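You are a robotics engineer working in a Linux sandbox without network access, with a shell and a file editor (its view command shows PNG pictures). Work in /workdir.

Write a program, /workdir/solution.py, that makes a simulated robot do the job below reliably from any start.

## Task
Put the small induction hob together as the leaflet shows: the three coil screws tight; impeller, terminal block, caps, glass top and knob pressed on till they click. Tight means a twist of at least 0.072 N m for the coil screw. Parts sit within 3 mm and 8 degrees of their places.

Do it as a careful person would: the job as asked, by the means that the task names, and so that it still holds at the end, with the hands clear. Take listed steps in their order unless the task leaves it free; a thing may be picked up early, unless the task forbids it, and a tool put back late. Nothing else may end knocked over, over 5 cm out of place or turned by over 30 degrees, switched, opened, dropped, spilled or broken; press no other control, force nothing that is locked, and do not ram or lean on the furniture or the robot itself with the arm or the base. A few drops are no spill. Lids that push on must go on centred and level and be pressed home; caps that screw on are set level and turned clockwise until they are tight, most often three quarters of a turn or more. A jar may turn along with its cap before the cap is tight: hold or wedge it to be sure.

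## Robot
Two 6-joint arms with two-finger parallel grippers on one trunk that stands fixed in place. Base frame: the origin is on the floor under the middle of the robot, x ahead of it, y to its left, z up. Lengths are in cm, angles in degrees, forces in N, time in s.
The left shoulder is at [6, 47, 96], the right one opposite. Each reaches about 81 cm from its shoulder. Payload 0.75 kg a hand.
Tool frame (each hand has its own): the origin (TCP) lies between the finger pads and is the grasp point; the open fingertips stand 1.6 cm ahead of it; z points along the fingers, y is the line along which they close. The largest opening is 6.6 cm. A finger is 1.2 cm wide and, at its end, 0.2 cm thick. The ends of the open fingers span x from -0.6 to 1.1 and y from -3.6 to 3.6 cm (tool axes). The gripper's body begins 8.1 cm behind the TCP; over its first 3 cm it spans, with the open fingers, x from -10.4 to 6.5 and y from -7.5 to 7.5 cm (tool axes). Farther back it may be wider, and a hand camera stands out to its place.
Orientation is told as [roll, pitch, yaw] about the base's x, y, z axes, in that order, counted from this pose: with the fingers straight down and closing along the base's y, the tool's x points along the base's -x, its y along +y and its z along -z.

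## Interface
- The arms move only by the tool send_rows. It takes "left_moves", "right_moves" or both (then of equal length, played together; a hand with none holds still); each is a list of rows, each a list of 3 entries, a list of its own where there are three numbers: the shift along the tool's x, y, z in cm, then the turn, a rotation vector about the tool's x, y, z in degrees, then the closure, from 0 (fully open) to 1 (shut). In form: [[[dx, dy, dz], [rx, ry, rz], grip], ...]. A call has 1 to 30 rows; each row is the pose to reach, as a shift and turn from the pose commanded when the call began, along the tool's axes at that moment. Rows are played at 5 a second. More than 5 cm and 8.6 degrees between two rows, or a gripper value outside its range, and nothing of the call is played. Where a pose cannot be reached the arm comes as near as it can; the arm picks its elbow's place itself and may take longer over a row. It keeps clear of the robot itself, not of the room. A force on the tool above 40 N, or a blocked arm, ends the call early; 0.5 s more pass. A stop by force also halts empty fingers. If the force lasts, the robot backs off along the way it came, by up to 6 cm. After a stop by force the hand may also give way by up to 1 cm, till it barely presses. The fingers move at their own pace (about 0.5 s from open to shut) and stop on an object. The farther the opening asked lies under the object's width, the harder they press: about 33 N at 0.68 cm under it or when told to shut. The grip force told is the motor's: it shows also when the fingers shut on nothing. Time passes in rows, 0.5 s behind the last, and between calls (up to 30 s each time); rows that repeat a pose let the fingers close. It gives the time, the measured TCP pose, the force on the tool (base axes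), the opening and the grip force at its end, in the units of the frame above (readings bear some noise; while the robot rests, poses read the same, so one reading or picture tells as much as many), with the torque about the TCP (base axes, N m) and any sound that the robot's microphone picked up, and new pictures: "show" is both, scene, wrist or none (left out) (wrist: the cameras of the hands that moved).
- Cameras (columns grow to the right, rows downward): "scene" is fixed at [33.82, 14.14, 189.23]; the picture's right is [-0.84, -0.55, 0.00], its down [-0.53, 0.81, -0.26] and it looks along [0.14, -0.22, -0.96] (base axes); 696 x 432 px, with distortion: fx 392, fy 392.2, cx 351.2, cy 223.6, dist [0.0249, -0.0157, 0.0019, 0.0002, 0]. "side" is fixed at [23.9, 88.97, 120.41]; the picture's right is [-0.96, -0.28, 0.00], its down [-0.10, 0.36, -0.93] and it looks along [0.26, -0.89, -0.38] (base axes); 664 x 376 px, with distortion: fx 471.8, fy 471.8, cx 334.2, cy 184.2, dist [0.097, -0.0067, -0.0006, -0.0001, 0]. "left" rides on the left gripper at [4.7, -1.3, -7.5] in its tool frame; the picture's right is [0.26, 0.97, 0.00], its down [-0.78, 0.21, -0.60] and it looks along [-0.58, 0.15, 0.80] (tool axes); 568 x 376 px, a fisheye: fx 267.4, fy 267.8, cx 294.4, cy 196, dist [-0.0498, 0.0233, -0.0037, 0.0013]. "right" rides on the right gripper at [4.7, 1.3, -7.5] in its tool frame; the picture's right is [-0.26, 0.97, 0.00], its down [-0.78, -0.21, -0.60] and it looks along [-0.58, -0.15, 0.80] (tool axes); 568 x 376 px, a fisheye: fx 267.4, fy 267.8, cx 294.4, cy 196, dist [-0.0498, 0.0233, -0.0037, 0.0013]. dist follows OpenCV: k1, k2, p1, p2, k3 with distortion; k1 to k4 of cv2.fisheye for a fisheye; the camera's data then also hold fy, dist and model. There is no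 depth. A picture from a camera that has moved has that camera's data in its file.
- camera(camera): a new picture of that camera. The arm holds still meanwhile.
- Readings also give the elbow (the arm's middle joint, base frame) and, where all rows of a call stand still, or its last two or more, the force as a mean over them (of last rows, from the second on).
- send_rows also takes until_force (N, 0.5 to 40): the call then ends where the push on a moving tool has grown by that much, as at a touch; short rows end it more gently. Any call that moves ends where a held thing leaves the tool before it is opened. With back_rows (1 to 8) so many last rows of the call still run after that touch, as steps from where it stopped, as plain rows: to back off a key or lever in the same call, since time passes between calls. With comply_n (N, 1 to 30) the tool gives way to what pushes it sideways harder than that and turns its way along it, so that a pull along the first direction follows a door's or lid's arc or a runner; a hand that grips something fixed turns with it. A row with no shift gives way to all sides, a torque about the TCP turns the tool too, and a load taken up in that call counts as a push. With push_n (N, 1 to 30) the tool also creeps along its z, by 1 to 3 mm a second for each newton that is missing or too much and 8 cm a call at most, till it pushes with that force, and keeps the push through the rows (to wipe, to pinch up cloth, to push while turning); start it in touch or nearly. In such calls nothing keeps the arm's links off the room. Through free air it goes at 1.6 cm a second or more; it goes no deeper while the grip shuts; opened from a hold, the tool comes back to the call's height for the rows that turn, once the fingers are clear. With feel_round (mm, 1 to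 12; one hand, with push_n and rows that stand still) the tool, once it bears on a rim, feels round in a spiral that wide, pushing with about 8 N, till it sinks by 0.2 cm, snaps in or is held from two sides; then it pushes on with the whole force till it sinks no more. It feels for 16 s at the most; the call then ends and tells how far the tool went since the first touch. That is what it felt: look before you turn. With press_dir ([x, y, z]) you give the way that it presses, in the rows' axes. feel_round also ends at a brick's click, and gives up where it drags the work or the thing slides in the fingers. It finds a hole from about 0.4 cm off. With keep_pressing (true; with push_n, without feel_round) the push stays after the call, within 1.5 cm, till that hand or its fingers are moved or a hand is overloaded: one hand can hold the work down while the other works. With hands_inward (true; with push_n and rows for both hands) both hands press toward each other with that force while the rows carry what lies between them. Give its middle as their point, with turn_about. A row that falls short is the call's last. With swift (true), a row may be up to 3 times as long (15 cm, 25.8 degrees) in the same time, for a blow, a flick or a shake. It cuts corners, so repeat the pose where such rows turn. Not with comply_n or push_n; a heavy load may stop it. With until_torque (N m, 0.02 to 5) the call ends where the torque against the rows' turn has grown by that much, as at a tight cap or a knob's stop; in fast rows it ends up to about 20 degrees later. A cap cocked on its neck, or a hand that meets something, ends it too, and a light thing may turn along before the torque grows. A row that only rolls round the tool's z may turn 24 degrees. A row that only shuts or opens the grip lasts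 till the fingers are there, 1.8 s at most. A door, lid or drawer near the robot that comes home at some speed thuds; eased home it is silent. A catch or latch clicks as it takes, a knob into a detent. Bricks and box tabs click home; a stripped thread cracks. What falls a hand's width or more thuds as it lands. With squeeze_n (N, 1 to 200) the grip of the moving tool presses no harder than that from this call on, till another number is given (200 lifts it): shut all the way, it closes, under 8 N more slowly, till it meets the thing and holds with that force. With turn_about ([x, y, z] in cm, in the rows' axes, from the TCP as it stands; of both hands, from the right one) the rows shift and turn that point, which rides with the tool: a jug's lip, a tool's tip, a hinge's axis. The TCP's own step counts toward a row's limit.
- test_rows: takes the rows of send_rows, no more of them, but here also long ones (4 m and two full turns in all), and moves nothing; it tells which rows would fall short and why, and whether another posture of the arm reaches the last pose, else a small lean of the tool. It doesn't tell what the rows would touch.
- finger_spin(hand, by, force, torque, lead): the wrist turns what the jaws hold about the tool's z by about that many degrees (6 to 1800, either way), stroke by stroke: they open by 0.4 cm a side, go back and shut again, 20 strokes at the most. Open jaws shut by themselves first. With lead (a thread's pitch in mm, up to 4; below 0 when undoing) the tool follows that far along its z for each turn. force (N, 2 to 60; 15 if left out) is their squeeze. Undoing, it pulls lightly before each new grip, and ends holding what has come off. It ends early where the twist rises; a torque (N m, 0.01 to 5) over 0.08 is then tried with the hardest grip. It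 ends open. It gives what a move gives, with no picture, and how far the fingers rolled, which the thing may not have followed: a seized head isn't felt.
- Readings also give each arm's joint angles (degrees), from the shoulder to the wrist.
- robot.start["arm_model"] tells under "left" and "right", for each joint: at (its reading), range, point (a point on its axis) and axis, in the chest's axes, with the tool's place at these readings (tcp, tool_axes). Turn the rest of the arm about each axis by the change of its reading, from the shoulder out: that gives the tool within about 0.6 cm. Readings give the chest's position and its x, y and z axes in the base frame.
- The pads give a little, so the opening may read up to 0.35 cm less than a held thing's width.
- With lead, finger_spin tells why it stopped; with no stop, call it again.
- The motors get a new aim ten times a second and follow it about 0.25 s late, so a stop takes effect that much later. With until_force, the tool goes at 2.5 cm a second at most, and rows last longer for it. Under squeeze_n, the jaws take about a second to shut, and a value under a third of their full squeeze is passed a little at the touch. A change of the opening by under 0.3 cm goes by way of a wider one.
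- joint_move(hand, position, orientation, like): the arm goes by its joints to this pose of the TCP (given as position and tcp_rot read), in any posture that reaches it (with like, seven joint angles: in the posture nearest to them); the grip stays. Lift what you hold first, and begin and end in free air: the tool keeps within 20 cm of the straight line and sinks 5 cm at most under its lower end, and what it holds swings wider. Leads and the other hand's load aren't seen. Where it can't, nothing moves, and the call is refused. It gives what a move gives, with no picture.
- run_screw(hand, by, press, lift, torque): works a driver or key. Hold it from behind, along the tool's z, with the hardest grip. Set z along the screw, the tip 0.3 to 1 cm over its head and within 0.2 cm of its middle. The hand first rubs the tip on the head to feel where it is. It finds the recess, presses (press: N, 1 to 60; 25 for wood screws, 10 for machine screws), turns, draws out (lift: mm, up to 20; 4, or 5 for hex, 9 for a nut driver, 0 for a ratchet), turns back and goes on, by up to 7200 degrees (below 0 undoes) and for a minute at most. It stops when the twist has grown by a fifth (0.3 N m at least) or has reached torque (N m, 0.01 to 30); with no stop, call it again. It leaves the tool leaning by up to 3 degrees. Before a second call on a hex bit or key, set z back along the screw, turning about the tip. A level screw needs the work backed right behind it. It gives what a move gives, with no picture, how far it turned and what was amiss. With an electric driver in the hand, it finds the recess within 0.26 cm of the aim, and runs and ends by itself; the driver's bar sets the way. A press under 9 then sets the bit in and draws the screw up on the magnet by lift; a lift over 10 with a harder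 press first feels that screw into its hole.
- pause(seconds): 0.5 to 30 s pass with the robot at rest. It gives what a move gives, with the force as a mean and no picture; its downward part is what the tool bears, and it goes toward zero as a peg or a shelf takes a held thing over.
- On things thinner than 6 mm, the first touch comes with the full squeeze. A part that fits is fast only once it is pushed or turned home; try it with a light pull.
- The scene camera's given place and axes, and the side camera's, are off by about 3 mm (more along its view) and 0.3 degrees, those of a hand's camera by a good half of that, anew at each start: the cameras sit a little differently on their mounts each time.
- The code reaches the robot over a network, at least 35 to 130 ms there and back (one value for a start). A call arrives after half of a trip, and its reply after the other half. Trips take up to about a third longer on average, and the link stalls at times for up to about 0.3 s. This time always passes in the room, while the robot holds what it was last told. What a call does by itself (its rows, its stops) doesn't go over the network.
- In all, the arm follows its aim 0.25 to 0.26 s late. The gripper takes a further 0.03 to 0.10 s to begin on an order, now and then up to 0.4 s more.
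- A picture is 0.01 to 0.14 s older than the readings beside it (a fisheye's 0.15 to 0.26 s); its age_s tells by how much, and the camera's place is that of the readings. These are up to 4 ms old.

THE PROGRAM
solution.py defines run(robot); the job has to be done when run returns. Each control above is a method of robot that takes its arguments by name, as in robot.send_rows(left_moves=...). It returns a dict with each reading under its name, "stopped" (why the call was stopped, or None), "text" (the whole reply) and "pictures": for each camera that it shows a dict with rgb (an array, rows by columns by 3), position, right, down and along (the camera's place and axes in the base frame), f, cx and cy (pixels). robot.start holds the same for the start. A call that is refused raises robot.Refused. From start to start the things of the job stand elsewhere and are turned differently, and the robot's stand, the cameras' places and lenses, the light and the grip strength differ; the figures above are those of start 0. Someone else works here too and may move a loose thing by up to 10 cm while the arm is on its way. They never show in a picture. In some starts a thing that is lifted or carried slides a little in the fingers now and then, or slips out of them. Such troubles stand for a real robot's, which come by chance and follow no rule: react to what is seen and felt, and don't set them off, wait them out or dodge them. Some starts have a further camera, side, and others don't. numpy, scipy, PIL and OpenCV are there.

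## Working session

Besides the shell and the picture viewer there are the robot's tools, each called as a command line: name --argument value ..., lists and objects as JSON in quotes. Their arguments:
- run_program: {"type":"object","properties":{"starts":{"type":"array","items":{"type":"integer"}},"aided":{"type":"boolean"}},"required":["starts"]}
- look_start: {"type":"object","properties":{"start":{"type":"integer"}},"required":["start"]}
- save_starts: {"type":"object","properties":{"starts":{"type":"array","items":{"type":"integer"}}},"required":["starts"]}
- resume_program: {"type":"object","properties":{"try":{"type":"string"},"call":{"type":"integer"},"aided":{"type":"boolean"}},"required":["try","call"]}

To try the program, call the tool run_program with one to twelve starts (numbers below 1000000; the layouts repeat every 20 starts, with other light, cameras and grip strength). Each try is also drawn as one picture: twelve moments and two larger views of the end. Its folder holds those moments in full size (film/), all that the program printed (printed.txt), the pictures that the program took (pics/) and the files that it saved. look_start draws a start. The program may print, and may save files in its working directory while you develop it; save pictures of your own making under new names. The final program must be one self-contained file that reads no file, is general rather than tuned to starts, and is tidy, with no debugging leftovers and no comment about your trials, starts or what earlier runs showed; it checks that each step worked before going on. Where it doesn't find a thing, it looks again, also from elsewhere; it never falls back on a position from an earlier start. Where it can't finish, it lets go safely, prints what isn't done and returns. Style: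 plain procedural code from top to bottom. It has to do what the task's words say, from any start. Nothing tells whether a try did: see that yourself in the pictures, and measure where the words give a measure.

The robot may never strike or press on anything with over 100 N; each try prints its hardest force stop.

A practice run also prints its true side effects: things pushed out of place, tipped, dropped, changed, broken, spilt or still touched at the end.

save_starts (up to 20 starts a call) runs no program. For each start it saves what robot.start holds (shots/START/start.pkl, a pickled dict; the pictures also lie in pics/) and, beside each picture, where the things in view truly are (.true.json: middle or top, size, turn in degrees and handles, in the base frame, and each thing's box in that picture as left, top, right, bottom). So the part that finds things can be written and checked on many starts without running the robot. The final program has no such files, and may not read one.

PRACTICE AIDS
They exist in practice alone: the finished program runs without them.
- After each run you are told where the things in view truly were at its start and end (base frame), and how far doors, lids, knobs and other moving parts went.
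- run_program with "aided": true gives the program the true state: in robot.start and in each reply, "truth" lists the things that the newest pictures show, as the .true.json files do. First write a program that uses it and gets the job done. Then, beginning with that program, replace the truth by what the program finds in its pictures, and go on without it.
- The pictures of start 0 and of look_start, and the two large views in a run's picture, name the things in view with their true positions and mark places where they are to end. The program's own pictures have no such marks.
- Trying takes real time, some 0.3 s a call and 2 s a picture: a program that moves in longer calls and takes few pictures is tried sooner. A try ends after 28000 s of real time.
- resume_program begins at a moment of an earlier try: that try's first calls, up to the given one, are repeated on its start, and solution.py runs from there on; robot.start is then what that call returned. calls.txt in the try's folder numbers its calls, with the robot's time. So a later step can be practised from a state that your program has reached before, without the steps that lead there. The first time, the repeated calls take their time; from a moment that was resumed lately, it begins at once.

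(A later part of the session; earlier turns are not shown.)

```bash
cd /workdir && cat src/b2_kit.py src/c_arm.py
```

```text
# ----------------------------------------------------------------------------
# The kit: each shape stands on its own origin, the way it sits in the hob
# ----------------------------------------------------------------------------

COIL_MIDDLE = np.array([2.5, 0.0])
FAN_MIDDLE = (9.2, -7.5)
STRIP_X, SHAFT_Y, STUD_YS = -11.8, -4.8, (5.5, 2.9)
COIL_ANGLES = (0, 120, 240)
COIL_POSTS = [COIL_MIDDLE + polar(8, angle) for angle in COIL_ANGLES]
MODULE_PEGS = [(8.0, -1.9), (2.4, 9.5)]
STRIP_PEGS = [(STRIP_X, 7.7), (STRIP_X, -7.7)]
HANDLE_X = 0.9
WALL = SimpleNamespace(x=14.38, y=11.88, top=4.8, bottom=0.9, floor=1.2)

BOARD = [block(0, 0, 19, 45, -1.2, 0, "to")]
BASE = [
    block(0, 0, WALL.x, WALL.y, WALL.bottom, WALL.top - 0.2, "r", 1.0),
    block(0, 0, WALL.x, WALL.y, WALL.bottom, WALL.floor, "o"),
    *[block(side * WALL.x, 0, 0.12, 12, WALL.bottom, WALL.top - 0.2, "o") for side in (1, -1)],
    *[block(0, side * WALL.y, 14.5, 0.12, WALL.bottom, WALL.top - 0.2, "o") for side in (1, -1)],
    *[circle(*FAN_MIDDLE, radius, WALL.floor) for radius in (1.5, 1.78, 2.13, 2.41, 2.78, 3.05)],
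    *[drum(*post, 0.66, WALL.floor, 3.6) for post in COIL_POSTS],
    *[circle(*post, 0.21, 3.6) for post in COIL_POSTS],
    *[block(*(post + polar(0.98, angle + side)), 0.5, 0.06, 3.4, 4.0, "to", yaw=angle)
      for post, angle in zip(COIL_POSTS, COIL_ANGLES) for side in (90, -90)],
    *[block(2.5, -7.5 + side * 2.9, 0.5, 0.43, WALL.floor, 2.35) for side in (1, -1)],
    *[drum(x, y, 0.2, 1.2, 1.9, "so") for x, y in ((12.2, -4.5), (6.2, -10.5), (12.2, 8.1), (12.2, 5.9))],
    *[drum(x, y, 0.6, WALL.floor, 1.45, "to") for x, y in MODULE_PEGS],
    *[drum(10.4 - x, y, 0.5, WALL.floor, 1.45, "to") for x, y in MODULE_PEGS],
    *[drum(x, y, 0.6, WALL.floor, 3.95) for x, y in STRIP_PEGS],
    *[drum(*peg, 0.23, z, z + 0.7, "s") for pegs, z in ((MODULE_PEGS, 1.5), (STRIP_PEGS, 3.95)) for peg in pegs],
    block(STRIP_X, 0, 0.6, 5.5, WALL.floor, 3.95),
]
GLASS = [
    block(0, 0, 14.4, 12, 0.65, 2.55, "tbo", 1.2),
    *[block(HANDLE_X, side * 12.8, 2.47, 0.75, 1.2, 2.3, "to", 0.3) for side in (1, -1)],
    circle(*COIL_MIDDLE, 7.25, 2.55), circle(*COIL_MIDDLE, 7.0, 2.55), *[circle(STRIP_X, y, 0.9, 2.55) for y in STUD_YS],
    circle(STRIP_X, SHAFT_Y, 0.48, 2.55), block(STRIP_X, -0.6, 0.95, 1.68, 2.55, 2.55, "t"),
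]
DRIVER = [block(0, 1.7, 1.7, 1.7, 0, 1.6, "to", 0.8), block(0, -0.8, 1.35, 0.7, 0, 2.2, "to", 0.2),
          block(0, -3.7, 0.25, 2.2, 0, 0.75, "to"), block(0, 1, 1.0, 2.0, 0, 3.3, "o")]
UPRIGHT_DRIVER = [
    drum(0, 0, 0.26, 0.05, 1.35, "bso"), drum(0, 0, 0.25, 1.35, 4.5, "so"), block(0, 0, 1.35, 1.3, 4.47, 5.5, "tbs", 1.05),
    block(0, 0, 1.68, 1.64, 6.9, 8.67, "ts", 1.25), drum(0, 0, 1.3, 4.47, 6.4, "o"), drum(0, 0, 1.62, 6.6, 9.0, "o"),
]
LYING = shift(0, -5.9, 0.42) @ turn(x=-82)
BELLY = 7.2
TERMINAL = [block(0, 0, 0.8, 1.8, 0, 1.2), block(0, 0, 0.7, 0.48, 1.2, 1.65),
            circle(0, 1.1, 0.24, 1.2), circle(0, -1.1, 0.24, 1.2)]
FAN_FRAME = [
    block(0, 0, 3.5, 3.5, 0, 0.3, "tbo", 0.4), drum(0, 0, 1.1, 0.3, 0.7), drum(0, 0, 3.3, 0.3, 1.65, "ts"),
    circle(0, 0, 3.03, 1.65), drum(0, 0, 0.2, 0.7, 1.6, "o"), circle(3, 3, 0.25, 0.3), circle(-3, -3, 0.25, 0.3),
    *[block(*polar(3.16, angle), 0.14, 0.85, 0.3, 1.65, "o", yaw=angle) for angle in range(0, 360, 30)],
]
BAFFLE = [block(0, 0, 0.17, 3, 0.8, 2.3, "tso"), block(0, 0, 0.17, 3, 0, 0.8, "o")]
IMPELLER = [drum(0, 0, 1.2, 0.85, 1.3, "to"), drum(0, 0, 2.8, 0.1, 0.85, "o")]
STRIP = [
    block(0, 0, 1.6, 8.5, 0, 0.16, "to"), block(0, -0.6, 0.72, 1.46, 0.16, 1.38), block(0, SHAFT_Y, 0.69, 0.7, 0.16, 0.73),
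    drum(0, SHAFT_Y, 0.29, 0.73, 3.8, "so"), *[drum(0, y, 0.38, 0.16, 0.6, "so") for y in STUD_YS],
    circle(0, 7.7, 0.24, 0.16), circle(0, -7.7, 0.24, 0.16),
]
MODULE = [
    block(0, 0, 3.6, 6.5, 0, 0.16, "to"), block(-0.53, -1.2, 2.15, 1.7, 0.16, 1.87),
    block(-1.43, -5, 1.6, 0.7, 0.16, 1.7), block(2.38, 4.4, 0.6, 1.4, 0.16, 1.55), drum(-0.43, 3, 1.28, 0.16, 1.0, "o"),
    circle(2.8, -5.7, 0.24, 0.16), circle(-2.8, 5.7, 0.24, 0.16),
]
CAP = [drum(0, 0, 0.59, 0, 1.08)]
SPRING = [drum(0, 0, 0.55, 0, 1.65)]
COIL = [
    drum(0, 0, 6.7, 0, 0.5, "tbo"), circle(0, 0, 2.3, 0.5), drum(0, 0, 1.5, 0.5, 1.2, "to"), circle(0, 0, 0.85, 1.2),
    *[block(*polar(7.7, angle), 1.2, 0.7, 0, 0.4, "tbo", yaw=angle) for angle in COIL_ANGLES],
    *[circle(*polar(8, angle), 0.24, 0.4) for angle in COIL_ANGLES],
    *[block(*polar(4.5, angle), 2.3, 0.28, 0.5, 0.8, "to", yaw=angle) for angle in range(0, 360, 60)],
]
SCREW = [drum(0, 0, 0.42, 0.85, 1.17), drum(0, 0, 0.2, 0, 0.85, "o")]
HOLDER = [drum(0, 0, 0.8, 0, 1.5), circle(0, 0, 0.45, 1.5)]
SENSOR = [drum(0, 0, 0.77, 1.05, 1.35), drum(0, 0, 0.35, 0, 1.05, "o")]
KNOB = [drum(0, 0, 1.45, 0, 1.5)]

# Weights on the logarithms of red, green and blue that tell a part's colour from the board's.
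PALE, RED, WARM, ANY = (-5, 0, 5), (3, -3, 0), (3, 0, -3), None

# tip: where the fingertips go; yaws: the ways that the hand may face (None: the part may be turned at will);
# width and opening: of the jaws; lean: how far the hand may lean.
Grip = namedtuple("Grip", "tip yaws width opening lean", defaults=(35,))
ALL_ROUND = range(0, 360, 15)

# period: the turn after which it looks the same (0: round); feet: heights at which it may stand;
# rest: what it is laid out on.
Kind = namedtuple("Kind", "shape period tint grips feet rest", defaults=((), (0,), ()))


def slats(half_length, offset):
    return [block(0, side * offset, half_length, 0.25, -1, 0, "o") for side in (1, -1)]


# In the order in which they are looked for.
KINDS = {
    "glass top": Kind(GLASS, 360, ANY),
    "base": Kind(BASE, 360, ANY),
    "coil": Kind(COIL, 120, ANY, [Grip((0, 0, 0.62), ALL_ROUND, 3.0, 3.8)], (1, 0), slats(7.4, 4.5)),
    "power module": Kind(MODULE, 360, ANY, [Grip((-0.53, -1.2, 0.7), (90, -90), 4.35, 5.3)], (1, 0), slats(2.9, 3.64)),
    "key strip": Kind(STRIP, 360, ANY, [Grip((0, -0.6, 0.4), (90, -90), 1.4, 2.3)], (1, 0), slats(1.3, 4.76)),
    "fan frame": Kind(FAN_FRAME, 180, WARM, [Grip((*polar(3.13, angle), 0.55), (angle + 90, angle - 90), 0.35, 1.4)
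                                             for angle in range(0, 360, 30)]),
    "screwdriver": Kind(DRIVER, 360, ANY),
    "knob": Kind(KNOB, 0, PALE, [Grip((0, 0, 0.4), ALL_ROUND, 2.9, 3.8)]),
    "impeller": Kind(IMPELLER, 0, PALE, [Grip((0, 0, 0.9), None, 2.4, 3.2)]),
    "terminal block": Kind(TERMINAL, 180, WARM, [Grip((0, 0, 0.35), (0, 180), 3.6, 4.5), Grip((0, 0, 0.35), (90, -90), 1.6, 2.4)]),
    "air baffle": Kind(BAFFLE, 180, PALE, [Grip((0, 0, 1.1), (90, -90), 0.3, 1.4)], rest=[block(0, 0, 0.9, 3.8, 0, 0.8, "o")]),
    "sensor holder": Kind(HOLDER, 0, PALE, [Grip((0, 0, 0.85), None, 1.6, 2.4)]),
    "heat sensor": Kind(SENSOR, 0, PALE, [Grip((0, 0, 1.0), None, 1.55, 2.4)], rest=[block(0, 0, 1.1, 1.1, 0, 0.9, "o")]),
    "cap": Kind(CAP, 0, RED, [Grip((0, 0, 0.3), None, 1.15, 1.9)]),
    "spring": Kind(SPRING, 0, PALE, [Grip((0, 0, 0.6), None, 1.1, 1.9)]),
    "screw": Kind(SCREW, 0, PALE, [Grip((0, 0, 0.8), None, 0.8, 1.5, 14)], rest=[block(0, 0, 1, 1.5, 0, 0.5, "o")]),
}
COUNTS = {"cap": 4, "spring": 2, "screw": 3}

# The leaflet's steps inside the base: the part, its seat, and how it is made fast.
STEPS = [
    ("terminal block", (12.2, 7, WALL.floor), "click"),
    ("fan frame", (*FAN_MIDDLE, WALL.floor), "set"),
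    ("air baffle", (2.5, -7.5, WALL.floor), "set"),
    ("impeller", (*FAN_MIDDLE, WALL.floor + 0.8), "click"),
    ("power module", (5.2, 3.8, 1.47), "set"),
    ("key strip", (STRIP_X, 0, 3.95), "set"),
    *[("cap", (*peg, 4.11), "click") for peg in STRIP_PEGS],
    *[("cap", (*peg, 1.63), "click") for peg in MODULE_PEGS],
    *[("spring", (STRIP_X, y, 4.11), "set") for y in STUD_YS],
    ("coil", (*COIL_MIDDLE, 3.6), "set"),
    *[("screw", (*COIL_POSTS[number], 3.5), "set") for number in (1, 0, 2)],
    *[("screwdriver", (*COIL_POSTS[number], 3.1), "drive") for number in (0, 2, 1)],
    ("sensor holder", (*COIL_MIDDLE, 4.0), "set"),
    ("heat sensor", (*COIL_MIDDLE, 4.45), "set"),
]


# ----------------------------------------------------------------------------
# Arms: kinematics, errors of the readings, and moves through the joints' friction
# ----------------------------------------------------------------------------

UPPER_ARM = (5.955, 0.0, 30.0)
FOREARM = 30.0
HAND = 19.97
REACH = 59.6
DOWN = np.diag([-1.0, 1.0, -1.0, 1.0])
FINGERTIP = np.array([0.24, 0.0, 1.58])

# Lead of the command over the reading, for a joint that turns back and one that turns on,
# and its growth as the arm stretches out.
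LEAD = np.array([[-0.2, -1.45, -0.85, -0.2, -0.2, -0.3], [0.2, -0.1, 0.1, 0.2, 0.15, 0.3]])
LEAD_GROWTH = np.array([[0, -0.95, -0.35, 0, 0, 0], [0, -0.2, 0.15, 0, 0, 0]])

# N cm per degree that a joint is held back from its command.
STIFFNESS = np.array([140, 420, 460, 55, 100, 30])

# Waist and elbow answer small commands worst.
STICKY = [0, 2]

arms = {}
link = SimpleNamespace(robot=None, time=0.0, clicks=0, pops=0)


class Setback(Exception):
    """A step did not come off."""


def forward(arm, q):
    elbow = shift(*arm.shoulder) @ turn(z=q[0]) @ turn(y=q[1]) @ shift(*UPPER_ARM) @ turn(y=q[2])
    return elbow @ shift(z=FOREARM) @ turn(z=q[3]) @ turn(y=q[4]) @ turn(z=q[5]) @ shift(z=HAND)


def wrist_of(arm, pose):
    """The wrist's place at true poses of the tool, counted from the shoulder."""
    return pose[..., :3, 3] - HAND * pose[..., :3, 2] - arm.shoulder - arm.errors[6:9]


def joints_for(arm, pose):
    wrist, upper = pose[:3, 3] - HAND * pose[:3, 2] - arm.shoulder, norm(UPPER_ARM)
    crank = bearing(UPPER_ARM[::-2])
    cosine = (wrist @ wrist - upper ** 2 - FOREARM ** 2) / (2 * upper * FOREARM)
    bend = np.degrees(np.arccos(np.clip(cosine, -1, 1)))
    waist = bearing(wrist)
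    pitch = bearing((wrist[2], norm(wrist[:2]))) - bearing(polar(FOREARM, bend) + (upper, 0))
    hand = (turn(z=waist) @ turn(y=pitch + bend)).T @ pose
    return np.array([waist, pitch - crank, bend + crank, bearing(hand[:, 2]), tilt_of(hand),
                     bearing((-hand[2, 0], hand[2, 1]))])


def true_pose(arm, q):
    """Where the tool truly is at these joint readings."""
    return shift(*arm.errors[6:9]) @ forward(arm, q + arm.errors[:6])


def reading_for(arm, pose):
    """The joint readings at which the tool truly has this pose."""
    return joints_for(arm, shift(*-arm.errors[6:9]) @ pose) - arm.errors[:6]


def within_reach(arm, pose):
    """The pose, drawn toward the shoulder as far as it has to be."""
    wrist = wrist_of(arm, pose)
    excess = norm(wrist[:2]) - np.sqrt(REACH ** 2 - wrist[2] ** 2)
    return shift(*polar(-max(excess, 0), bearing(wrist))) @ pose


def tip_of(pose):
    return pose[..., :3, :3] @ FINGERTIP + pose[..., :3, 3]


def pose_read(reply, hand):
    pose = shift(*reply[hand + "_position"])
    pose[:3, :3] = Rotation.from_euler("xyz", reply[hand + "_tcp_rot"], degrees=True).as_matrix()
    return pose @ DOWN


def take_readings(reply):
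    link.time = reply["time"]
    link.clicks += "snap" in reply["text"]
    link.pops += " pop" in reply["text"]
    for hand, arm in arms.items():
        arm.q = joints_for(arm, pose_read(reply, hand))
        arm.pose = true_pose(arm, arm.q)
        arm.gap = reply[hand + "_finger_gap"]
        arm.grip_force = reply[hand + "_gripper_force"]
        arm.force = np.array(reply.get(hand + "_mean force", reply[hand + "_ft_force"]))


def connect(robot):
    link.robot = robot
    for hand in ("left", "right"):
        shoulder = np.round(robot.start["chest position"], 1) + robot.start["arm_model"][hand]["point"][1]
        arms[hand] = SimpleNamespace(name=hand, shoulder=shoulder, errors=np.zeros(15), grip=0.0, load=np.zeros(3),
                                     command=None, held=None, lead_fix=np.zeros((2, 6)),
                                     mount=inv(pose_read(robot.start, hand)) @ given_pose(robot.start["pictures"][hand]))
    take_readings(robot.start)


def lead_to(arm, q):
    """The joint command that brings the arm to these readings against its friction and its load."""
    arm.edge = np.clip(arm.edge + (q - arm.aim) / 0.06, 0, 1)
    arm.aim = q
    stretch = (norm(wrist_of(arm, forward(arm, q))[:2]) - 35) / 20
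    back, on = LEAD + stretch * LEAD_GROWTH + arm.lead_fix
    command = q + back + (on - back) * arm.edge
    if arm.load.any():
        levers = np.degrees([tip_of(forward(arm, q + step)) - tip_of(forward(arm, q)) for step in np.eye(6)])
        command += levers @ arm.load / STIFFNESS
    return command


def regain(arm):
    """Make the commanded pose known again, as it is not at first and after a stop."""
    if arm.command is None:
        arm.aim, arm.edge = arm.q, np.full(6, 0.5)
        command = forward(arm, lead_to(arm, arm.q))
        angles = Rotation.from_matrix((command @ DOWN)[:3, :3]).as_euler("xyz", degrees=True)
        take_readings(link.robot.joint_move(hand=arm.name, position=command[:3, 3].tolist(), orientation=angles.tolist()))
        arm.command = command


def aimed(arm):
    """The true pose that the arm was last sent to."""
    regain(arm)
    return true_pose(arm, arm.aim)


def follow(paths, **options):
    """Play lists of true poses, about one row each, with one hand or both; gives the last reply."""
    moving = [arms[hand] for hand in paths]
    for arm in moving:
        regain(arm)
    rows = [[arm.command for arm in moving]]
    for poses in zip(*paths.values()):
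        last = rows[-1]
        steps = np.array([six_of(inv(start) @ forward(arm, lead_to(arm, reading_for(arm, pose))))
                          for arm, start, pose in zip(moving, last, poses)])
        count = int((norm(steps.reshape(-1, 2, 3), axis=2) / (4.7, 8.3)).max()) + 1
        rows += [[start @ nudge(step * (i + 1) / count) for start, step in zip(last, steps)] for i in range(count)]
    for chunk in np.array_split(rows[1:], np.ceil((len(rows) - 1) / 24)):
        moves = {}
        for arm, poses in zip(moving, chunk.swapaxes(0, 1)):
            steps = [six_of(inv(arm.command) @ pose).round(2) for pose in poses]
            moves[arm.name + "_moves"] = [[step[:3].tolist(), step[3:].tolist(), arm.grip] for step in steps]
            arm.command = arm.command @ nudge(steps[-1])
        reply = link.robot.send_rows(**moves, **options)
        take_readings(reply)
        if reply["stopped"] or "out of reach" in reply["text"]:
            for arm in moving:
                arm.command = None
            raise Setback(reply["stopped"] or "out of reach")
    return reply


def easing(length):
    """Shares of a way that is so many full rows long, with ever shorter rows at its end."""
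    left, step = [0.0], 0.08
    while left[-1] + 1.2 * step < length:
        left.append(left[-1] + step)
        step = min(2.3 * step, 1)
    return 1 - np.array(left[::-1]) / max(length, 1e-6)


def way_between(arm, start, goal, step):
    """Poses along which the wrist goes straight in plan, the tool climbs evenly and its roll stays clear of the stops."""
    ends = []
    for end in (start, goal):
        heading = bearing(wrist_of(arm, end))
        lean = polar(tilt_of(end @ DOWN), bearing(end[:, 2]) - 90)
        yaw = yaw_of(turn(*-lean) @ end @ DOWN)
        ends.append(np.r_[carry(end, (0, 0, -HAND))[:2], end[2, 3], lean, heading + wrap(yaw - heading)])
    change = ends[1] - ends[0]
    poses = []
    for share in easing(max(norm((goal - start)[:3, 3]) / step, norm(change[3:]) / 7.5)):
        x, y, z, *lean, yaw = ends[0] + share * change
        pose = shift(x, y) @ turn(*lean) @ turn(z=yaw) @ DOWN @ shift(z=HAND)
        poses.append(within_reach(arm, shift(z=z - pose[2, 3]) @ pose))
    return poses


def go(arm, pose, step=3.0):
    follow({arm.name: way_between(arm, aimed(arm), pose, step)})


def go_through(stops, step=3.0):
    """Take one hand or both, in step, through equally many poses."""
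    paths = {hand: [aimed(arms[hand])] for hand in stops}
    for goals in zip(*stops.values()):
        ways = [way_between(arms[hand], paths[hand][-1], goal, step) for hand, goal in zip(stops, goals)]
        count = max(map(len, ways))
        for hand, way in zip(stops, ways):
            paths[hand] += way + way[-1:] * (count - len(way))
    follow({hand: path[1:] for hand, path in paths.items()})


def stay(arm, rows=1, **options):
    return follow({arm.name: [aimed(arm)] * rows}, **options)


def roll(arm, by, step=22.5, **options):
    """Roll the wrist about the tip of what it holds, clockwise as seen from behind; gives whether the torque stopped it."""
    tip = arm.held[:3, 3].round(2)
    angles = np.linspace(0, by, max(int(np.ceil(abs(by) / step)), 1) + 1)[1:].tolist()
    rows = [[[0, 0, 0], [0, 0, angle], arm.grip] for angle in angles]
    reply = link.robot.send_rows(**{arm.name + "_moves": rows}, turn_about=tip.tolist(), **options)
    take_readings(reply)
    arm.aim = arm.q
    arm.command = None if reply["stopped"] else arm.command @ shift(*tip) @ turn(z=by) @ shift(*-tip)
    if reply["stopped"] and "torque grew" not in reply["stopped"]:
        raise Setback(reply["stopped"])
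    return bool(reply["stopped"])


def working_point(arm, pose):
    """The foot of what the hand holds, or else its fingertips, at this pose of the tool."""
    return tip_of(pose) if arm.held is None else (pose @ arm.held)[:3, 3]


def miss(arm, pose):
    """How far the working point is from where this pose has it."""
    return working_point(arm, arm.pose) - working_point(arm, pose)


def learn_lead(arm):
    """After a move through free air: correct the lead by what the joints that were to turn fell short."""
    short = np.clip(arm.aim - arm.q, -0.8, 0.8) * (abs(arm.edge - 0.5) > 0.05)
    arm.lead_fix = np.clip(0.97 * arm.lead_fix + short * (0.15 + 0.27 * np.array([1 - arm.edge, arm.edge])), -1.5, 1.5)
    arm.aim = arm.q


def creep(arm, pose):
    """Make a short move in which the hand tilts a little about its working point, so that the sticky joints can rest."""
    pivot = shift(*working_point(arm, pose))

    def tilted(angles):
        return pivot @ turn(*angles) @ inv(pivot) @ pose

    angles = least_squares(lambda angles: (reading_for(arm, tilted(angles)) - arm.aim)[STICKY], (0, 0)).x
    arm.edge[STICKY] = 0.5
    follow({arm.name: [tilted(angles.clip(-2, 2))]})


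def home_in(arm, pose, heights):
    """Come down through free air to these heights over a pose, correcting on the way."""
    for height in heights:
        learn_lead(arm)
        creep(arm, shift(z=height) @ pose)
    for tolerance in (0.08, 0.1, 0.12):
        if norm(miss(arm, shift(z=heights[-1]) @ pose) * (1, 1, 0.2 if heights[-1] else 0.6)) > tolerance:
            learn_lead(arm)
            creep(arm, shift(z=heights[-1]) @ pose)


def lower(arm, pose):
    """Go down through a pose in short steps till something bears the hand; gives how far above the pose that is."""
    height, push, free = miss(arm, pose)[2], 0.0, max(arm.force[2], 2)
    while push < 4 and height > -1.4:
        arm.aim, arm.load = arm.q, np.array([0, 0, -push])
        creep(arm, shift(z=height - 0.25) @ pose)
        before, height = height, miss(arm, pose)[2]
        push = max(push + 8 * (0.2 - before + height), -0.5)
        if arm.force[2] > free + 3.5 and before - height < 0.15:
            break
    arm.aim, arm.load = arm.q, np.zeros(3)
    note("lowered", push, miss(arm, pose), arm.force)
    return height


def relax(hands):
    """Leave the joints to their friction where they are, so that the hands neither push nor move."""
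    for arm in hands:
        arm.aim, arm.edge, arm.load = arm.q, np.full(6, 0.5), np.zeros(3)
    follow({arm.name: [aimed(arm)] for arm in hands})


def closure(gap):
    return float(np.clip(1 - gap / 6.58, 0, 1))


def set_gap(hands, gap, force=200):
    for arm in hands:
        arm.grip = closure(gap)
    follow({arm.name: [aimed(arm)] * 2 for arm in hands}, squeeze_n=force)


def hand_at(tip, yaw, lean=0.0):
    """Tool pose with the fingertips at a point, its camera facing along yaw, leaning that way."""
    return shift(*tip) @ turn(z=yaw) @ turn(y=-lean) @ DOWN @ shift(*-FINGERTIP)
```

```bash
cd /workdir && cat src/d_vision.py src/e_survey.py
```

```text
# ----------------------------------------------------------------------------
# Pictures: cameras, edges, and fitting shapes to them
# ----------------------------------------------------------------------------

# Sections of a finger in the tool's frame: z, least and most x, least and most y beyond the opening.
FINGER = np.array([[1.58, -0.36, 0.83, 0, 0.28], [-3.0, -2.05, 1.87, 0.4, 2.15], [-3.6, -2.3, 2.0, 0.5, 2.6],
                   [-4.5, -2.65, 2.7, 0.55, 2.7], [-5.3, -2.9, 2.7, 0.55, 2.7], [-6.0, -3.0, 2.0, 0.55, 2.7]])

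# How far each error of an arm may lie off: its joints, its stand, the camera's place and turn.
ERROR_SPREAD = np.array([0.7, 0.6, 0.5, 2.3, 1.7, 2.6, 0.5, 0.3, 0.25] + [0.17] * 3 + [0.2] * 3)

# How far a thing that stands on the board may lie off: shift and turn.
FLAT = np.array([0.3, 0.3, 0.02, 0.01, 0.01, 3])


def finger_sections(gap, heights):
    """Corner points of both fingers, by side, height and corner."""
    bounds = [np.interp(-heights, -FINGER[:, 0], column) for column in FINGER.T[1:]]
    corners = np.array([[x, gap / 2 + y, heights] for x in bounds[:2] for y in bounds[2:]]).transpose(2, 0, 1)
    return np.array([corners, corners * (1, -1, 1)])


def given_pose(picture):
    pose = shift(*picture["position"])
    pose[:3, :3] = Rotation.from_matrix(np.transpose([picture[key] for key in ("right", "down", "along")])).as_matrix()
    return pose


def place_view(view):
    """Set a hand camera's pose by its arm's readings and errors."""
    errors = view.arm.errors
    view.tool.pose = true_pose(view.arm, view.q)
    view.pose = view.tool.pose @ shift(*errors[9:12]) @ view.arm.mount @ turn(*errors[12:])


def project(view, points):
    lens, k = view.lens, view.lens["dist"]
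    x, y, z = np.moveaxis(carry(inv(view.pose), points), -1, 0)
    if lens["model"] == "fisheye":
        radius = np.hypot(x, y) + 1e-9
        angle = np.arctan2(radius, z)
        scale = angle * np.polyval([*k[::-1], 1], angle * angle) / radius
        u, v = x * scale, y * scale
    else:
        x, y = x / z, y / z
        square = x * x + y * y
        scale = np.polyval([k[4], k[1], k[0], 1], np.minimum(square, 2))
        u = x * scale + 2 * k[2] * x * y + k[3] * (square + 2 * x * x)
        v = y * scale + 2 * k[3] * x * y + k[2] * (square + 2 * y * y)
    return np.stack([lens["f"] * u + lens["cx"], lens["fy"] * v + lens["cy"]], -1)


def sample(image, pixels, method=cv2.INTER_LINEAR):
    return cv2.remap(image, pixels.astype(np.float32), None, method)


def mask_view(view):
    """Mark the pixels that show neither the picture's rim nor the fingers."""
    rows, columns = np.indices(view.image.shape[:2])
    free = np.ones(rows.shape, np.uint8)
    if view.arm:
        free[np.hypot(columns - view.lens["cx"], rows - view.lens["cy"]) > 1.02 * view.lens["f"]] = 0
        for finger in project(view, carry(view.tool.pose, finger_sections(view.gap + 0.2, np.linspace(1.8, -8, 21)))):
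            for pair in zip(finger, finger[1:]):
                cv2.fillConvexPoly(free, cv2.convexHull(np.vstack(pair).round().astype(np.int32)), 0)
    view.free = cv2.erode(free, np.ones((5, 5)), borderValue=0).astype(np.float32)


def view_of(picture, arm=None):
    image = cv2.GaussianBlur(np.asarray(picture["rgb"], np.float32) / 128, (0, 0), 0.6)
    slopes = cv2.Scharr(image, -1, 1, 0) / 32, cv2.Scharr(image, -1, 0, 1) / 32
    ridges = ((slopes[0] + 1j * slopes[1]) ** 2).sum(-1)
    ridges /= cv2.dilate(abs(ridges), np.ones((3, 3))) + 0.025 ** 2
    view = SimpleNamespace(lens=picture, image=image, arm=arm, pose=given_pose(picture), slopes=slopes,
                           ridges=np.dstack([ridges.real, ridges.imag]))
    if arm:
        view.q, view.gap, view.tool = arm.q, arm.gap, SimpleNamespace()
        place_view(view)
    mask_view(view)
    return view


def look(arm=None):
    """A new picture from a hand's camera or, with no arm, from the scene camera."""
    if arm:
        return view_of(stay(arm, show="wrist")["pictures"][arm.name], arm)
    return view_of(link.robot.camera(camera="scene")["pictures"]["scene"])


def sighting(view, thing, others=()):
    """A view, a thing, and those of its edges that the view should show."""
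    eye = carry(inv(thing.pose), view.pose[:3, 3])
    edges = edges_of(thing.shape, eye)
    edges = edges[sample(view.free, project(view, carry(thing.pose, edges[None, :, :3])))[0] > 0.9]
    edges = edges[~hidden_by(thing.shape, edges[:, :3], eye, -0.03)]
    for other in others:
        if other is not thing:
            to_other = inv(other.pose) @ thing.pose
            edges = edges[~hidden_by(other.shape, carry(to_other, edges[:, :3]), carry(to_other, eye), -0.03)]
    return view, thing, edges


def finger_sighting(view):
    """The edges of the open fingers, which tell how the camera sits on the hand."""
    edges = []
    for side in (1, -1):
        inner = view.gap / 2 + 0.105
        for start, end, count in (((0.76, inner + 0.03, 1.87), (1.825, inner + 1.86, -3.03), 25),
                                  ((-0.29, inner, 1.87), (-1.205, inner, -3.03), 25),
                                  ((-0.1, inner, 1.87), (0.76, inner, 1.87), 7)):
            start, end = np.array([start, end]) * (1, side, 1)
            edges += [[*(start + share * (end - start)), *(end - start) / count] for share in np.linspace(0.04, 0.8, count)]
    return view, view.tool, np.array(edges)


def edge_motion(view, thing, edges):
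    """For each edge point: its pixel, how that moves per nudge of the thing, the way across the edge, and a weight."""
    points = edges[:, None, :3]
    pixels = project(view, carry(thing.pose, points + 1e-3 * np.eye(4, 3)))
    per_shift = (pixels[:, :3] - pixels[:, 3:]) * 1e3
    along = np.einsum("nij,ni->nj", per_shift, edges[:, 3:])
    length = norm(along, axis=1) + 1e-9
    per_turn = np.radians(np.cross(points, per_shift.swapaxes(1, 2))).swapaxes(1, 2)
    return pixels[:, 3], np.hstack([per_shift, per_turn]), along[:, ::-1] * (1, -1) / length[:, None], np.minimum(length / 4, 1)


def edge_offsets(view, thing, edges, width):
    """For each edge point: pixels moved per nudge of the thing, pixels to the picture's edge, support, weight."""
    pixels, per_nudge, across, weight = edge_motion(view, thing, edges)
    steps = np.arange(-round(2.5 * width + 1), round(2.5 * width + 1) + 0.1, 0.5)
    line = pixels[:, None] + steps[:, None] * across[:, None]
    by_column, by_row = (sample(slope, line, cv2.INTER_CUBIC) for slope in view.slopes)
    a, b = across.T[:, :, None, None]
    strength = ((by_column * a + by_row * b) ** 2).sum(-1)
    clean = np.maximum(strength - 3 * ((by_row * a - by_column * b) ** 2).sum(-1), 0)
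    if thing is not getattr(view, "tool", None):
        clean *= sample(view.free, line)
    before, here, after, clean = strength[:, :-2], strength[:, 1:-1], strength[:, 2:], clean[:, 1:-1]
    peak = (here > before) & (here >= after)
    place = steps[1:-1] + peak * 0.25 * (before - after) / np.minimum(before + after - 2 * here, -1e-12)
    share = peak * clean / (clean + 0.025 ** 2) * np.exp(-0.5 * (place / width) ** 2)
    support = np.minimum(share.sum(1), 1)
    share *= np.sqrt(clean)
    offset = (share * place).sum(1) / (share.sum(1) + 1e-12)
    return np.einsum("nij,nj->ni", per_nudge, across), offset, support, weight


def support_of(sightings):
    """The share of the expected edges that the pictures do show."""
    found = expected = 0.0
    for view, thing, edges in sightings:
        if len(edges):
            _, _, support, weight = edge_offsets(view, thing, edges, 1.2)
            found, expected = found + support @ weight, expected + weight.sum()
    return found / (expected + 1)


def rough_guess(sightings, nudges, stiffness):
    """The numbers that lay the edges best onto the pictures, by random trials that close in on the best ones."""
    terms, normal, total = [], 0.0, 1e-9
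    for entry, per_number in zip(sightings, nudges.swapaxes(0, 1)):
        pixels, per_nudge, across, weight = edge_motion(*entry)
        kept = np.diff(np.cumsum(weight).astype(int), prepend=-1) > 0
        motion = np.einsum("ki,nij->knj", per_number, per_nudge[kept]).reshape(len(stiffness), -1)
        terms.append((entry[0], pixels[kept], motion, polar(1, 2 * bearing(across[kept].T)).T.ravel()))
        normal, total = normal + motion @ motion.T, total + kept.sum()
    chance = np.random.default_rng(0)
    best = np.zeros((20, len(stiffness)))
    for blur in (1e3, 3, 2, 1.2, 0.7):
        scatter = chance.multivariate_normal(0 * stiffness, inv(np.diag(stiffness) / 2 + normal / total / blur ** 2), (60, 20))
        guesses = np.vstack([best[:1], *(best + scatter)])
        merit = -0.5 * guesses ** 2 @ stiffness
        for view, pixels, motion, ways in terms:
            found = sample(view.ridges * view.free[..., None], pixels + (guesses @ motion).reshape(len(guesses), -1, 2))
            merit += found.reshape(len(guesses), -1) @ ways
        best = guesses[np.argsort(-merit)[:20]]
    return best[0]


def adjust(sightings, arrange, spread, widths=(1.5, 1.2, 1, 1), start=None):
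    """Find the numbers, each near zero by its spread, for which arrange() lays the edges onto the pictures."""
    sightings = [entry for entry in sightings if len(entry[2])]
    stiffness = np.asarray(spread, float) ** -2
    numbers = 0 * stiffness if start is None else start
    trials = []
    for change in 1e-4 * np.eye(len(numbers) + 1, len(numbers)):
        arrange(numbers + change)
        trials.append([inv(view.pose) @ thing.pose for view, thing, _ in sightings])
    trials = np.reshape(trials, (len(trials), -1, 4, 4))
    nudges = 1e4 * (inv(trials[-1]) @ trials[:-1])[..., [0, 1, 2, 2, 0, 1], [3, 3, 3, 1, 2, 0]]
    nudges[..., 3:] = np.degrees(nudges[..., 3:])
    if start is None:
        numbers = rough_guess(sightings, nudges, stiffness)
        arrange(numbers)
    for width in widths:
        normal, pull = np.diag(stiffness), -numbers * stiffness
        for i, entry in enumerate(sightings):
            per_nudge, offset, support, weight = edge_offsets(*entry, width)
            per_number = per_nudge @ nudges[:, i].T
            weight = weight * support / (support + 0.3) / (0.5 + width) ** 2
            normal += per_number.T @ (per_number * weight[:, None])
            pull += per_number.T @ (offset * weight)
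        numbers += np.linalg.solve(normal, pull)
        arrange(numbers)
    return numbers


def refit(thing, views, spread, others=()):
    """Correct a thing's pose by the pictures; gives the support for it."""
    start = thing.pose

    def arrange(numbers):
        thing.pose = start @ nudge(numbers)

    sightings = [sighting(view, thing, others) for view in views]
    adjust(sightings, arrange, spread)
    return support_of(sightings)


def grid_of(corner, counts, cell):
    """Points of a level grid."""
    return np.dstack([*np.indices(counts), np.zeros(counts)]) * cell + corner


def plan_view(views, grid, z):
    """What the views show at a level: edges (their doubled direction, as two numbers) and colour."""
    points = cv2.resize(grid, None, fx=0.25, fy=0.25) + (0, 0, z)
    fine = np.dstack(np.indices(grid.shape[:2])[::-1]).astype(np.float32) / 4 - 0.375
    total, weights, ones = np.zeros((5, *grid.shape[:2]), np.float32), 1e-3, np.ones(3, np.float32)
    for view in views:
        steepness = (view.pose[2, 3] - z) / norm(points - view.pose[:3, 3], axis=-1)
        pixels, weight = (cv2.remap(layer.astype(np.float32), fine, None, cv2.INTER_LINEAR, borderMode=cv2.BORDER_REPLICATE)
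                          for layer in (project(view, points), steepness ** 4))
        weight *= sample(view.free, pixels)
        colour = sample(view.image, pixels)
        smooth = cv2.GaussianBlur(colour, (0, 0), 0.7) / 32
        a, b = cv2.Scharr(smooth, -1, 0, 1), cv2.Scharr(smooth, -1, 1, 0)
        edge = np.array([(a * a - b * b) @ ones, (2 * a * b) @ ones])
        total[:2] += edge * (weight / (cv2.magnitude(*edge) + 0.08 ** 2))
        total[2:] += weight * cv2.split(colour)
        weights = weights + weight
    return total / weights


def match(shape, views, middle, reach, yaws, cell):
    """Score a level shape by its top edges at every cell within reach of the middle, for each yaw."""
    above = np.array([0.0, 0.0, 1e3])
    edges = edges_of([solid._replace(use=solid.use.replace("s", "")) for solid in shape], above)
    edges = edges[~hidden_by(shape, edges[:, :3], above, -0.03)]
    lengths = np.cumsum(norm(edges[:, 3:], axis=1))
    edges = edges[np.searchsorted(lengths, np.arange(0, lengths[-1], max(cell, lengths[-1] / 250)))]
    rim = int(norm(edges[:, :2], axis=1).max() / cell) + 2
    nx, ny = (np.ones(2) * reach / cell).astype(int)
    half = np.array([nx, ny]) + rim
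    grid = grid_of((*(middle[:2] - half * cell), 0), 2 * half + 1, cell)
    levels = (edges[:, 2] / cell).round().astype(int)
    plans = {level: plan_view(views, grid, middle[2] + level * cell) for level in set(levels)}
    scores = np.zeros((len(yaws), 2 * nx + 1, 2 * ny + 1), np.float32)
    for score, yaw in zip(scores, yaws):
        corners = (carry(turn(z=yaw), edges[:, :3])[:, :2] / cell).round().astype(int) + rim
        for (i, j), level, (a, b) in zip(corners, levels, polar(-1, 2 * (bearing(edges[:, 3:].T) + yaw)).T.tolist()):
            window = plans[level][:, i:i + 2 * nx + 1, j:j + 2 * ny + 1]
            score += a * window[0] + b * window[1]
    return scores / len(edges), grid[rim:-rim, rim:-rim] + (0, 0, middle[2])


def best_match(shape, views, middle, reach, yaws, cell):
    scores, places = match(shape, views, middle, reach, yaws, cell)
    k, i, j = np.unravel_index(scores.argmax(), scores.shape)
    return scores[k, i, j], shift(*places[i, j]) @ turn(z=yaws[k])


# ----------------------------------------------------------------------------
# Finding things
# ----------------------------------------------------------------------------

bench = SimpleNamespace(board=None, base=None, glass=None, things=[], rests=[], stations={})

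# The share of a thing's edges and colour that must be seen for it to count as found.
SURE = 0.38


def thing_at(shape, pose, name=None):
    return SimpleNamespace(name=name, shape=shape, pose=pose)


def level():
    return bench.board.pose[2, 3]


def rest_pose(arm):
    return hand_at(arm.shoulder + (27, 0, 2), 0)


def find_board(view):
    """The board as the scene camera shows it; the size of the coil's disc tells its height."""
    middle = (arms["left"].shoulder + arms["right"].shoulder) / 2 + (48, 0, 0)
    discs = [best_match(COIL[:1], [view], middle - (0, 0, drop), (30, 60), [0], 0.4) for drop in np.arange(3, 40, 1.5)]
    middle[2] = max(discs, key=lambda disc: disc[0])[1][2, 3] - 1
    rough = best_match(BOARD, [view], middle, 25, np.arange(-90, 90), 0.7)[1]
    boards = [best_match(BOARD, [view], rough[:3, 3] + (0, 0, rise), 4, yaw_of(rough) + np.arange(-2, 2.2, 0.5), 0.35)
              for rise in np.arange(-4, 4.1, 0.5)]
    return thing_at(BOARD, max(boards, key=lambda board: board[0])[1])


def viewpoint(arm, place, swing, height=11):
    """A pose from which a hand's camera sees a place, facing by a swing beside the way from the shoulder."""
    way = place[:2] - arm.shoulder[:2]
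    tip = way - polar(6, bearing(way) + swing)
    lean = np.clip((norm(tip) - 48) * 1.5, -10, 14)
    tip = arm.shoulder[:2] + polar(min(norm(tip), 60), bearing(tip))
    return hand_at((*tip, level() + height), bearing(way) + swing, lean)


def board_viewpoints(arm, swing):
    """Poses from which a hand's camera covers its half of the board, from the outer end inward."""
    side = np.sign(arm.shoulder[1])
    return [viewpoint(arm, carry(bench.board.pose, (x, side * y, 0)), side * swing * (-1) ** number, 11 if number else 17)
            for number, (x, y) in enumerate(((-9, 38), (9, 36), (8, 21), (-9, 24), (-10, 8), (4, 4)))]


def working_viewpoints(arm):
    """Poses over the near side of the board in which the wrist is rolled and leaned as it is at work."""
    side = np.sign(arm.shoulder[1])
    poses = []
    for y, swing, lean in (9, 0, 30), (11, 60, 25), (12, 135, 0), (14, -60, 25), (22, -135, 0), (36, -90, 0):
        place = carry(bench.board.pose, (-9, side * y, 10.5))
        poses.append(hand_at(place, bearing(place - arm.shoulder) - side * swing, lean))
    return poses


def look_from(arm, poses):
    """Pictures from each of these poses above the things."""
    arm.grip = 0.0
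    travel({arm.name: poses[0]})
    views = [look(arm)]
    for pose in poses[1:]:
        go(arm, pose)
        views.append(look(arm))
    return views


def look_over(swing=18):
    return [view for arm in arms.values() for view in look_from(arm, board_viewpoints(arm, swing))]


def features_of(view):
    """Distinct spots in a picture laid flat on the board: their places there, rays and descriptions."""
    cell = 0.13
    corner = (*(view.pose[:2, 3] + 15 * view.pose[:2, 2] - 32), level())
    grid = grid_of(corner, (500, 500), cell)
    pixels = project(view, grid)
    usable = (sample(view.free, pixels) > 0.9) & (norm(grid - view.pose[:3, 3], axis=-1) < 42)
    grey = np.sqrt(sample(view.image, pixels, cv2.INTER_CUBIC).mean(-1).clip(0, 2)) * 180
    spots, descriptions = cv2.SIFT_create(1500, contrastThreshold=0.006).detectAndCompute(
        grey.astype(np.uint8), cv2.erode(usable.astype(np.uint8), np.ones((9, 9))))
    places = np.array([(spot.pt[1], spot.pt[0], 0) for spot in spots]) * cell + corner
    return places, carry(inv(view.pose), places), descriptions


def align_arms(views):
    """Fit the arms' errors so that the rays to each spot that two pictures share meet; gives the spots."""
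    features = [features_of(view) for view in views]
    numbers, rays = [], []
    for (i, first), (j, second) in itertools.combinations(enumerate(features), 2):
        near = (cdist(first[0], second[0]) < 8).astype(np.uint8)
        for best, *rest in filter(None, cv2.BFMatcher().knnMatch(first[2], second[2], 2, near)):
            if rest and best.distance < min(0.7 * rest[0].distance, 220):
                numbers.append((i, j))
                rays.append((first[1][best.queryIdx], second[1][best.trainIdx]))
    numbers, rays = np.transpose(numbers), np.swapaxes(rays, 0, 1)

    def crossings():
        poses = np.array([view.pose for view in views])[numbers]
        (a, b), (u, v) = poses[..., :3, 3], np.einsum("knij,knj->kni", poses[..., :3, :3], rays)
        normal = np.cross(u, v)
        size = norm(normal, axis=1)
        return ((b - a) * normal).sum(1) / size, a + u * ((np.cross(b - a, v) * normal).sum(1) / size ** 2)[:, None]

    def misfit(errors, weights):
        set_errors(errors, views)
        return np.r_[crossings()[0] * weights, errors / np.tile(ERROR_SPREAD, 2)]

    errors = np.r_[arms["left"].errors, arms["right"].errors]
    for scale in (2, 1, 0.5, 0.3, 0.15, 0.1, 0.06, 0.06):
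        weights = 1 / np.hypot(scale, crossings()[0])
        errors = least_squares(misfit, errors, args=(weights ** 2 * scale,), method="lm", ftol=1e-2).x
        set_errors(errors, views)
    gaps, spots = crossings()
    heights = spots[abs(gaps) < 0.08, 2]
    votes = (abs(heights - heights[:, None]) < 0.2).sum(1) * np.exp(-0.5 * (heights - level()) ** 2)
    bench.board.pose[2, 3] = heights[votes.argmax()]


def set_errors(numbers, views):
    for arm, errors in zip(arms.values(), numbers[:30].reshape(2, 15)):
        arm.errors = errors.copy()
    for view in views:
        place_view(view)


def calibrate(views, things, widths):
    """Fit both arms' errors, the board's height and the things' places to all the pictures at once."""
    starts = [thing.pose for thing in things]

    def arrange(numbers):
        set_errors(numbers, views)
        for thing, start, (x, y, yaw) in zip(things, starts, numbers[31:].reshape(-1, 3)):
            thing.pose = start @ shift(x, y, numbers[30]) @ turn(z=yaw)

    numbers = np.r_[arms["left"].errors, arms["right"].errors, np.zeros(1 + 3 * len(things))]
    arrange(numbers)
    for view in views:
        mask_view(view)
    sightings = [sighting(view, thing, things) for view in views for thing in things] + [finger_sighting(view) for view in views]
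    adjust(sightings, arrange, np.r_[ERROR_SPREAD, ERROR_SPREAD, np.ones(len(numbers) - 30)], widths, numbers)
    return support_of(sightings)


def blank_out(views, things):
    """Copies of the views in which these things are masked."""
    corners = np.array(list(itertools.product((1, -1), repeat=2)))[:, None]
    copies = []
    for view in views:
        free = view.free.copy()
        for thing in things:
            for solid in thing.shape:
                plan = corners * (solid.hx - solid.corner, solid.hy - solid.corner) + polar(solid.corner + 0.2, np.arange(0, 360, 20)).T
                plan = np.vstack([carry(turn(z=solid.yaw), np.insert(plan.reshape(-1, 2), 2, 0, axis=1))[:, :2] + solid[:2], outline(solid)[0]])
                points = carry(thing.pose, np.vstack([np.insert(plan, 2, z, axis=1) for z in (solid.z0, solid.z1)]))
                points = points[(points - view.pose[:3, 3]) @ view.pose[:3, 2] > 0]
                if len(points):
                    cv2.fillConvexPoly(free, cv2.convexHull(project(view, points).round().astype(np.int32)), 0)
        copies.append(SimpleNamespace(**{**vars(view), "free": free}))
    return copies


def tint_map(tint, views, places, height):
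    """How well the colour at a height above each place fits a tint, from 0 to 1."""
    board = np.dstack(plan_view(views, places[::4, ::4] * (1, 1, 0), level())[2:])
    board = np.median(board[board.min(-1) >= min(0.1, board.min(-1).max())], axis=0)
    colour = cv2.blur(np.dstack(plan_view(views, places, height)[2:]), (3, 3))
    return np.clip(np.log((colour + 0.02) / (board + 0.02)) @ tint, 0, 1)


def nearest_views(views, place, count=5):
    """The views that show a place from closest by."""
    def remoteness(view):
        return norm(view.pose[:3, 3] - place) + 20 * (1 - sample(view.free, project(view, place[None, None]))[0, 0])

    return sorted(views, key=remoteness)[:count]


def find(name, shape, views, middle, reach, feet, count):
    """The likeliest poses for things of a kind that stand within reach of the middle, at one of these heights."""
    kind = KINDS[name]
    size = max(norm(solid[:2]) + max(solid.hx, solid.hy) for solid in shape if "t" in solid.use)
    cell = min(0.08 + 0.03 * size, 0.4)
    yaws = np.linspace(0, kind.period, int(np.radians(kind.period) * size / cell / 1.5) + 1, endpoint=False)
    guesses = []
    for foot in feet:
        scores, places = match(shape, views, np.r_[middle[:2], level() + foot], reach, yaws, cell)
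        fit = np.ones(places.shape[:2])
        if kind.tint:
            fit = 0.4 + 0.6 * tint_map(kind.tint, views, places, shape[0].z1)
        best = scores.max(0) * fit
        for _ in range(3 + count):
            i, j = np.unravel_index(best.argmax(), best.shape)
            for flip in (0, kind.period / 2) if name in ("base", "fan frame") else (0,):
                thing = thing_at(shape, shift(*places[i, j]) @ turn(z=yaws[scores[:, i, j].argmax()] + flip))
                support = refit(thing, nearest_views(views, places[i, j]), FLAT * (1, 1, 1, 1, 1, bool(kind.period) + 1e-4))
                guesses.append((0.6 * support * fit[i, j] + 0.4 * best[i, j], thing.pose))
            best[norm(places - places[i, j], axis=-1) < 1.2] = -1
    guesses.sort(key=lambda guess: -guess[0])
    note("find", name, np.array([sureness for sureness, _ in guesses[:count + 1]]), *[pose[:3, 3] for _, pose in guesses[:count]])
    return [pose for sureness, pose in guesses[:count] if sureness > SURE]


def locate(things, views):
    """Find things on the board, kind by kind, each in what the earlier ones leave in view; gives those that are missing."""
    missing = []
    for name, alike in itertools.groupby(things, lambda thing: thing.name):
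        alike = list(alike)
        reach = abs(bench.board.pose[:2, :2]) @ BOARD[0][2:4] - 1.2
        poses = find(name, alike[0].shape, views, bench.board.pose[:3, 3], reach, KINDS[name].feet, len(alike))
        for thing, pose in zip(alike, poses):
            thing.pose = pose
        missing += alike[len(poses):]
        views = blank_out(views, alike[:len(poses)])
    return missing


def locate_surely(things, views):
    """Find things in these views and, if need be, in more from elsewhere."""
    for swing in (-18, 45):
        if not locate(things, views):
            return
        views += look_over(swing)
    missing = locate(things, views)
    if missing:
        raise Setback(f"the {missing[0].name} is nowhere to be seen")


def square_up():
    """Of the turns at which a part looks the same, take the one nearest to how the base was laid out."""
    for thing in bench.things:
        period, askew = KINDS[thing.name].period, yaw_of(inv(bench.home) @ thing.pose)
        thing.pose = thing.pose @ turn(z=(wrap(askew, period) if period else 0) - askew)


def survey():
    """Look the board over with all cameras, learn the arms' errors, and find every thing."""
    for arm in arms.values():
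        go_through({arm.name: [shift(z=4) @ aimed(arm), rest_pose(arm)]})
    bench.board = find_board(look())
    views = [view for arm in arms.values() for view in look_from(arm, board_viewpoints(arm, 18) + working_viewpoints(arm))]
    align_arms(views)
    yaws = yaw_of(bench.board.pose) + np.arange(-1.5, 1.6, 0.5)
    bench.board.pose = best_match(BOARD, views, bench.board.pose[:3, 3], 2.5, yaws, 0.3)[1]
    things = [thing_at(kind.shape, None, name) for name, kind in KINDS.items() for _ in range(COUNTS.get(name, 1))]
    locate_surely(things[:3], views)
    for widths in (5, 5, 4, 4, 3, 3, 2, 2, 1.5, 1.5, 1), (2, 2, 1.5, 1.5, 1, 1, 1):
        calibrate(views, [bench.board, *things[:3]], widths)
    locate_surely(things, views)
    calibrate(views, [bench.board, *things], (2, 1.5, 1, 1))
    bench.things = things
    bench.glass, bench.base, bench.driver = (thing for thing in things if thing.name in ("glass top", "base", "screwdriver"))
    bench.home, bench.driver_home = bench.base.pose, bench.driver.pose
    square_up()
    bench.rests = [thing_at(KINDS[thing.name].rest, thing.pose) for thing in things if KINDS[thing.name].rest]
```

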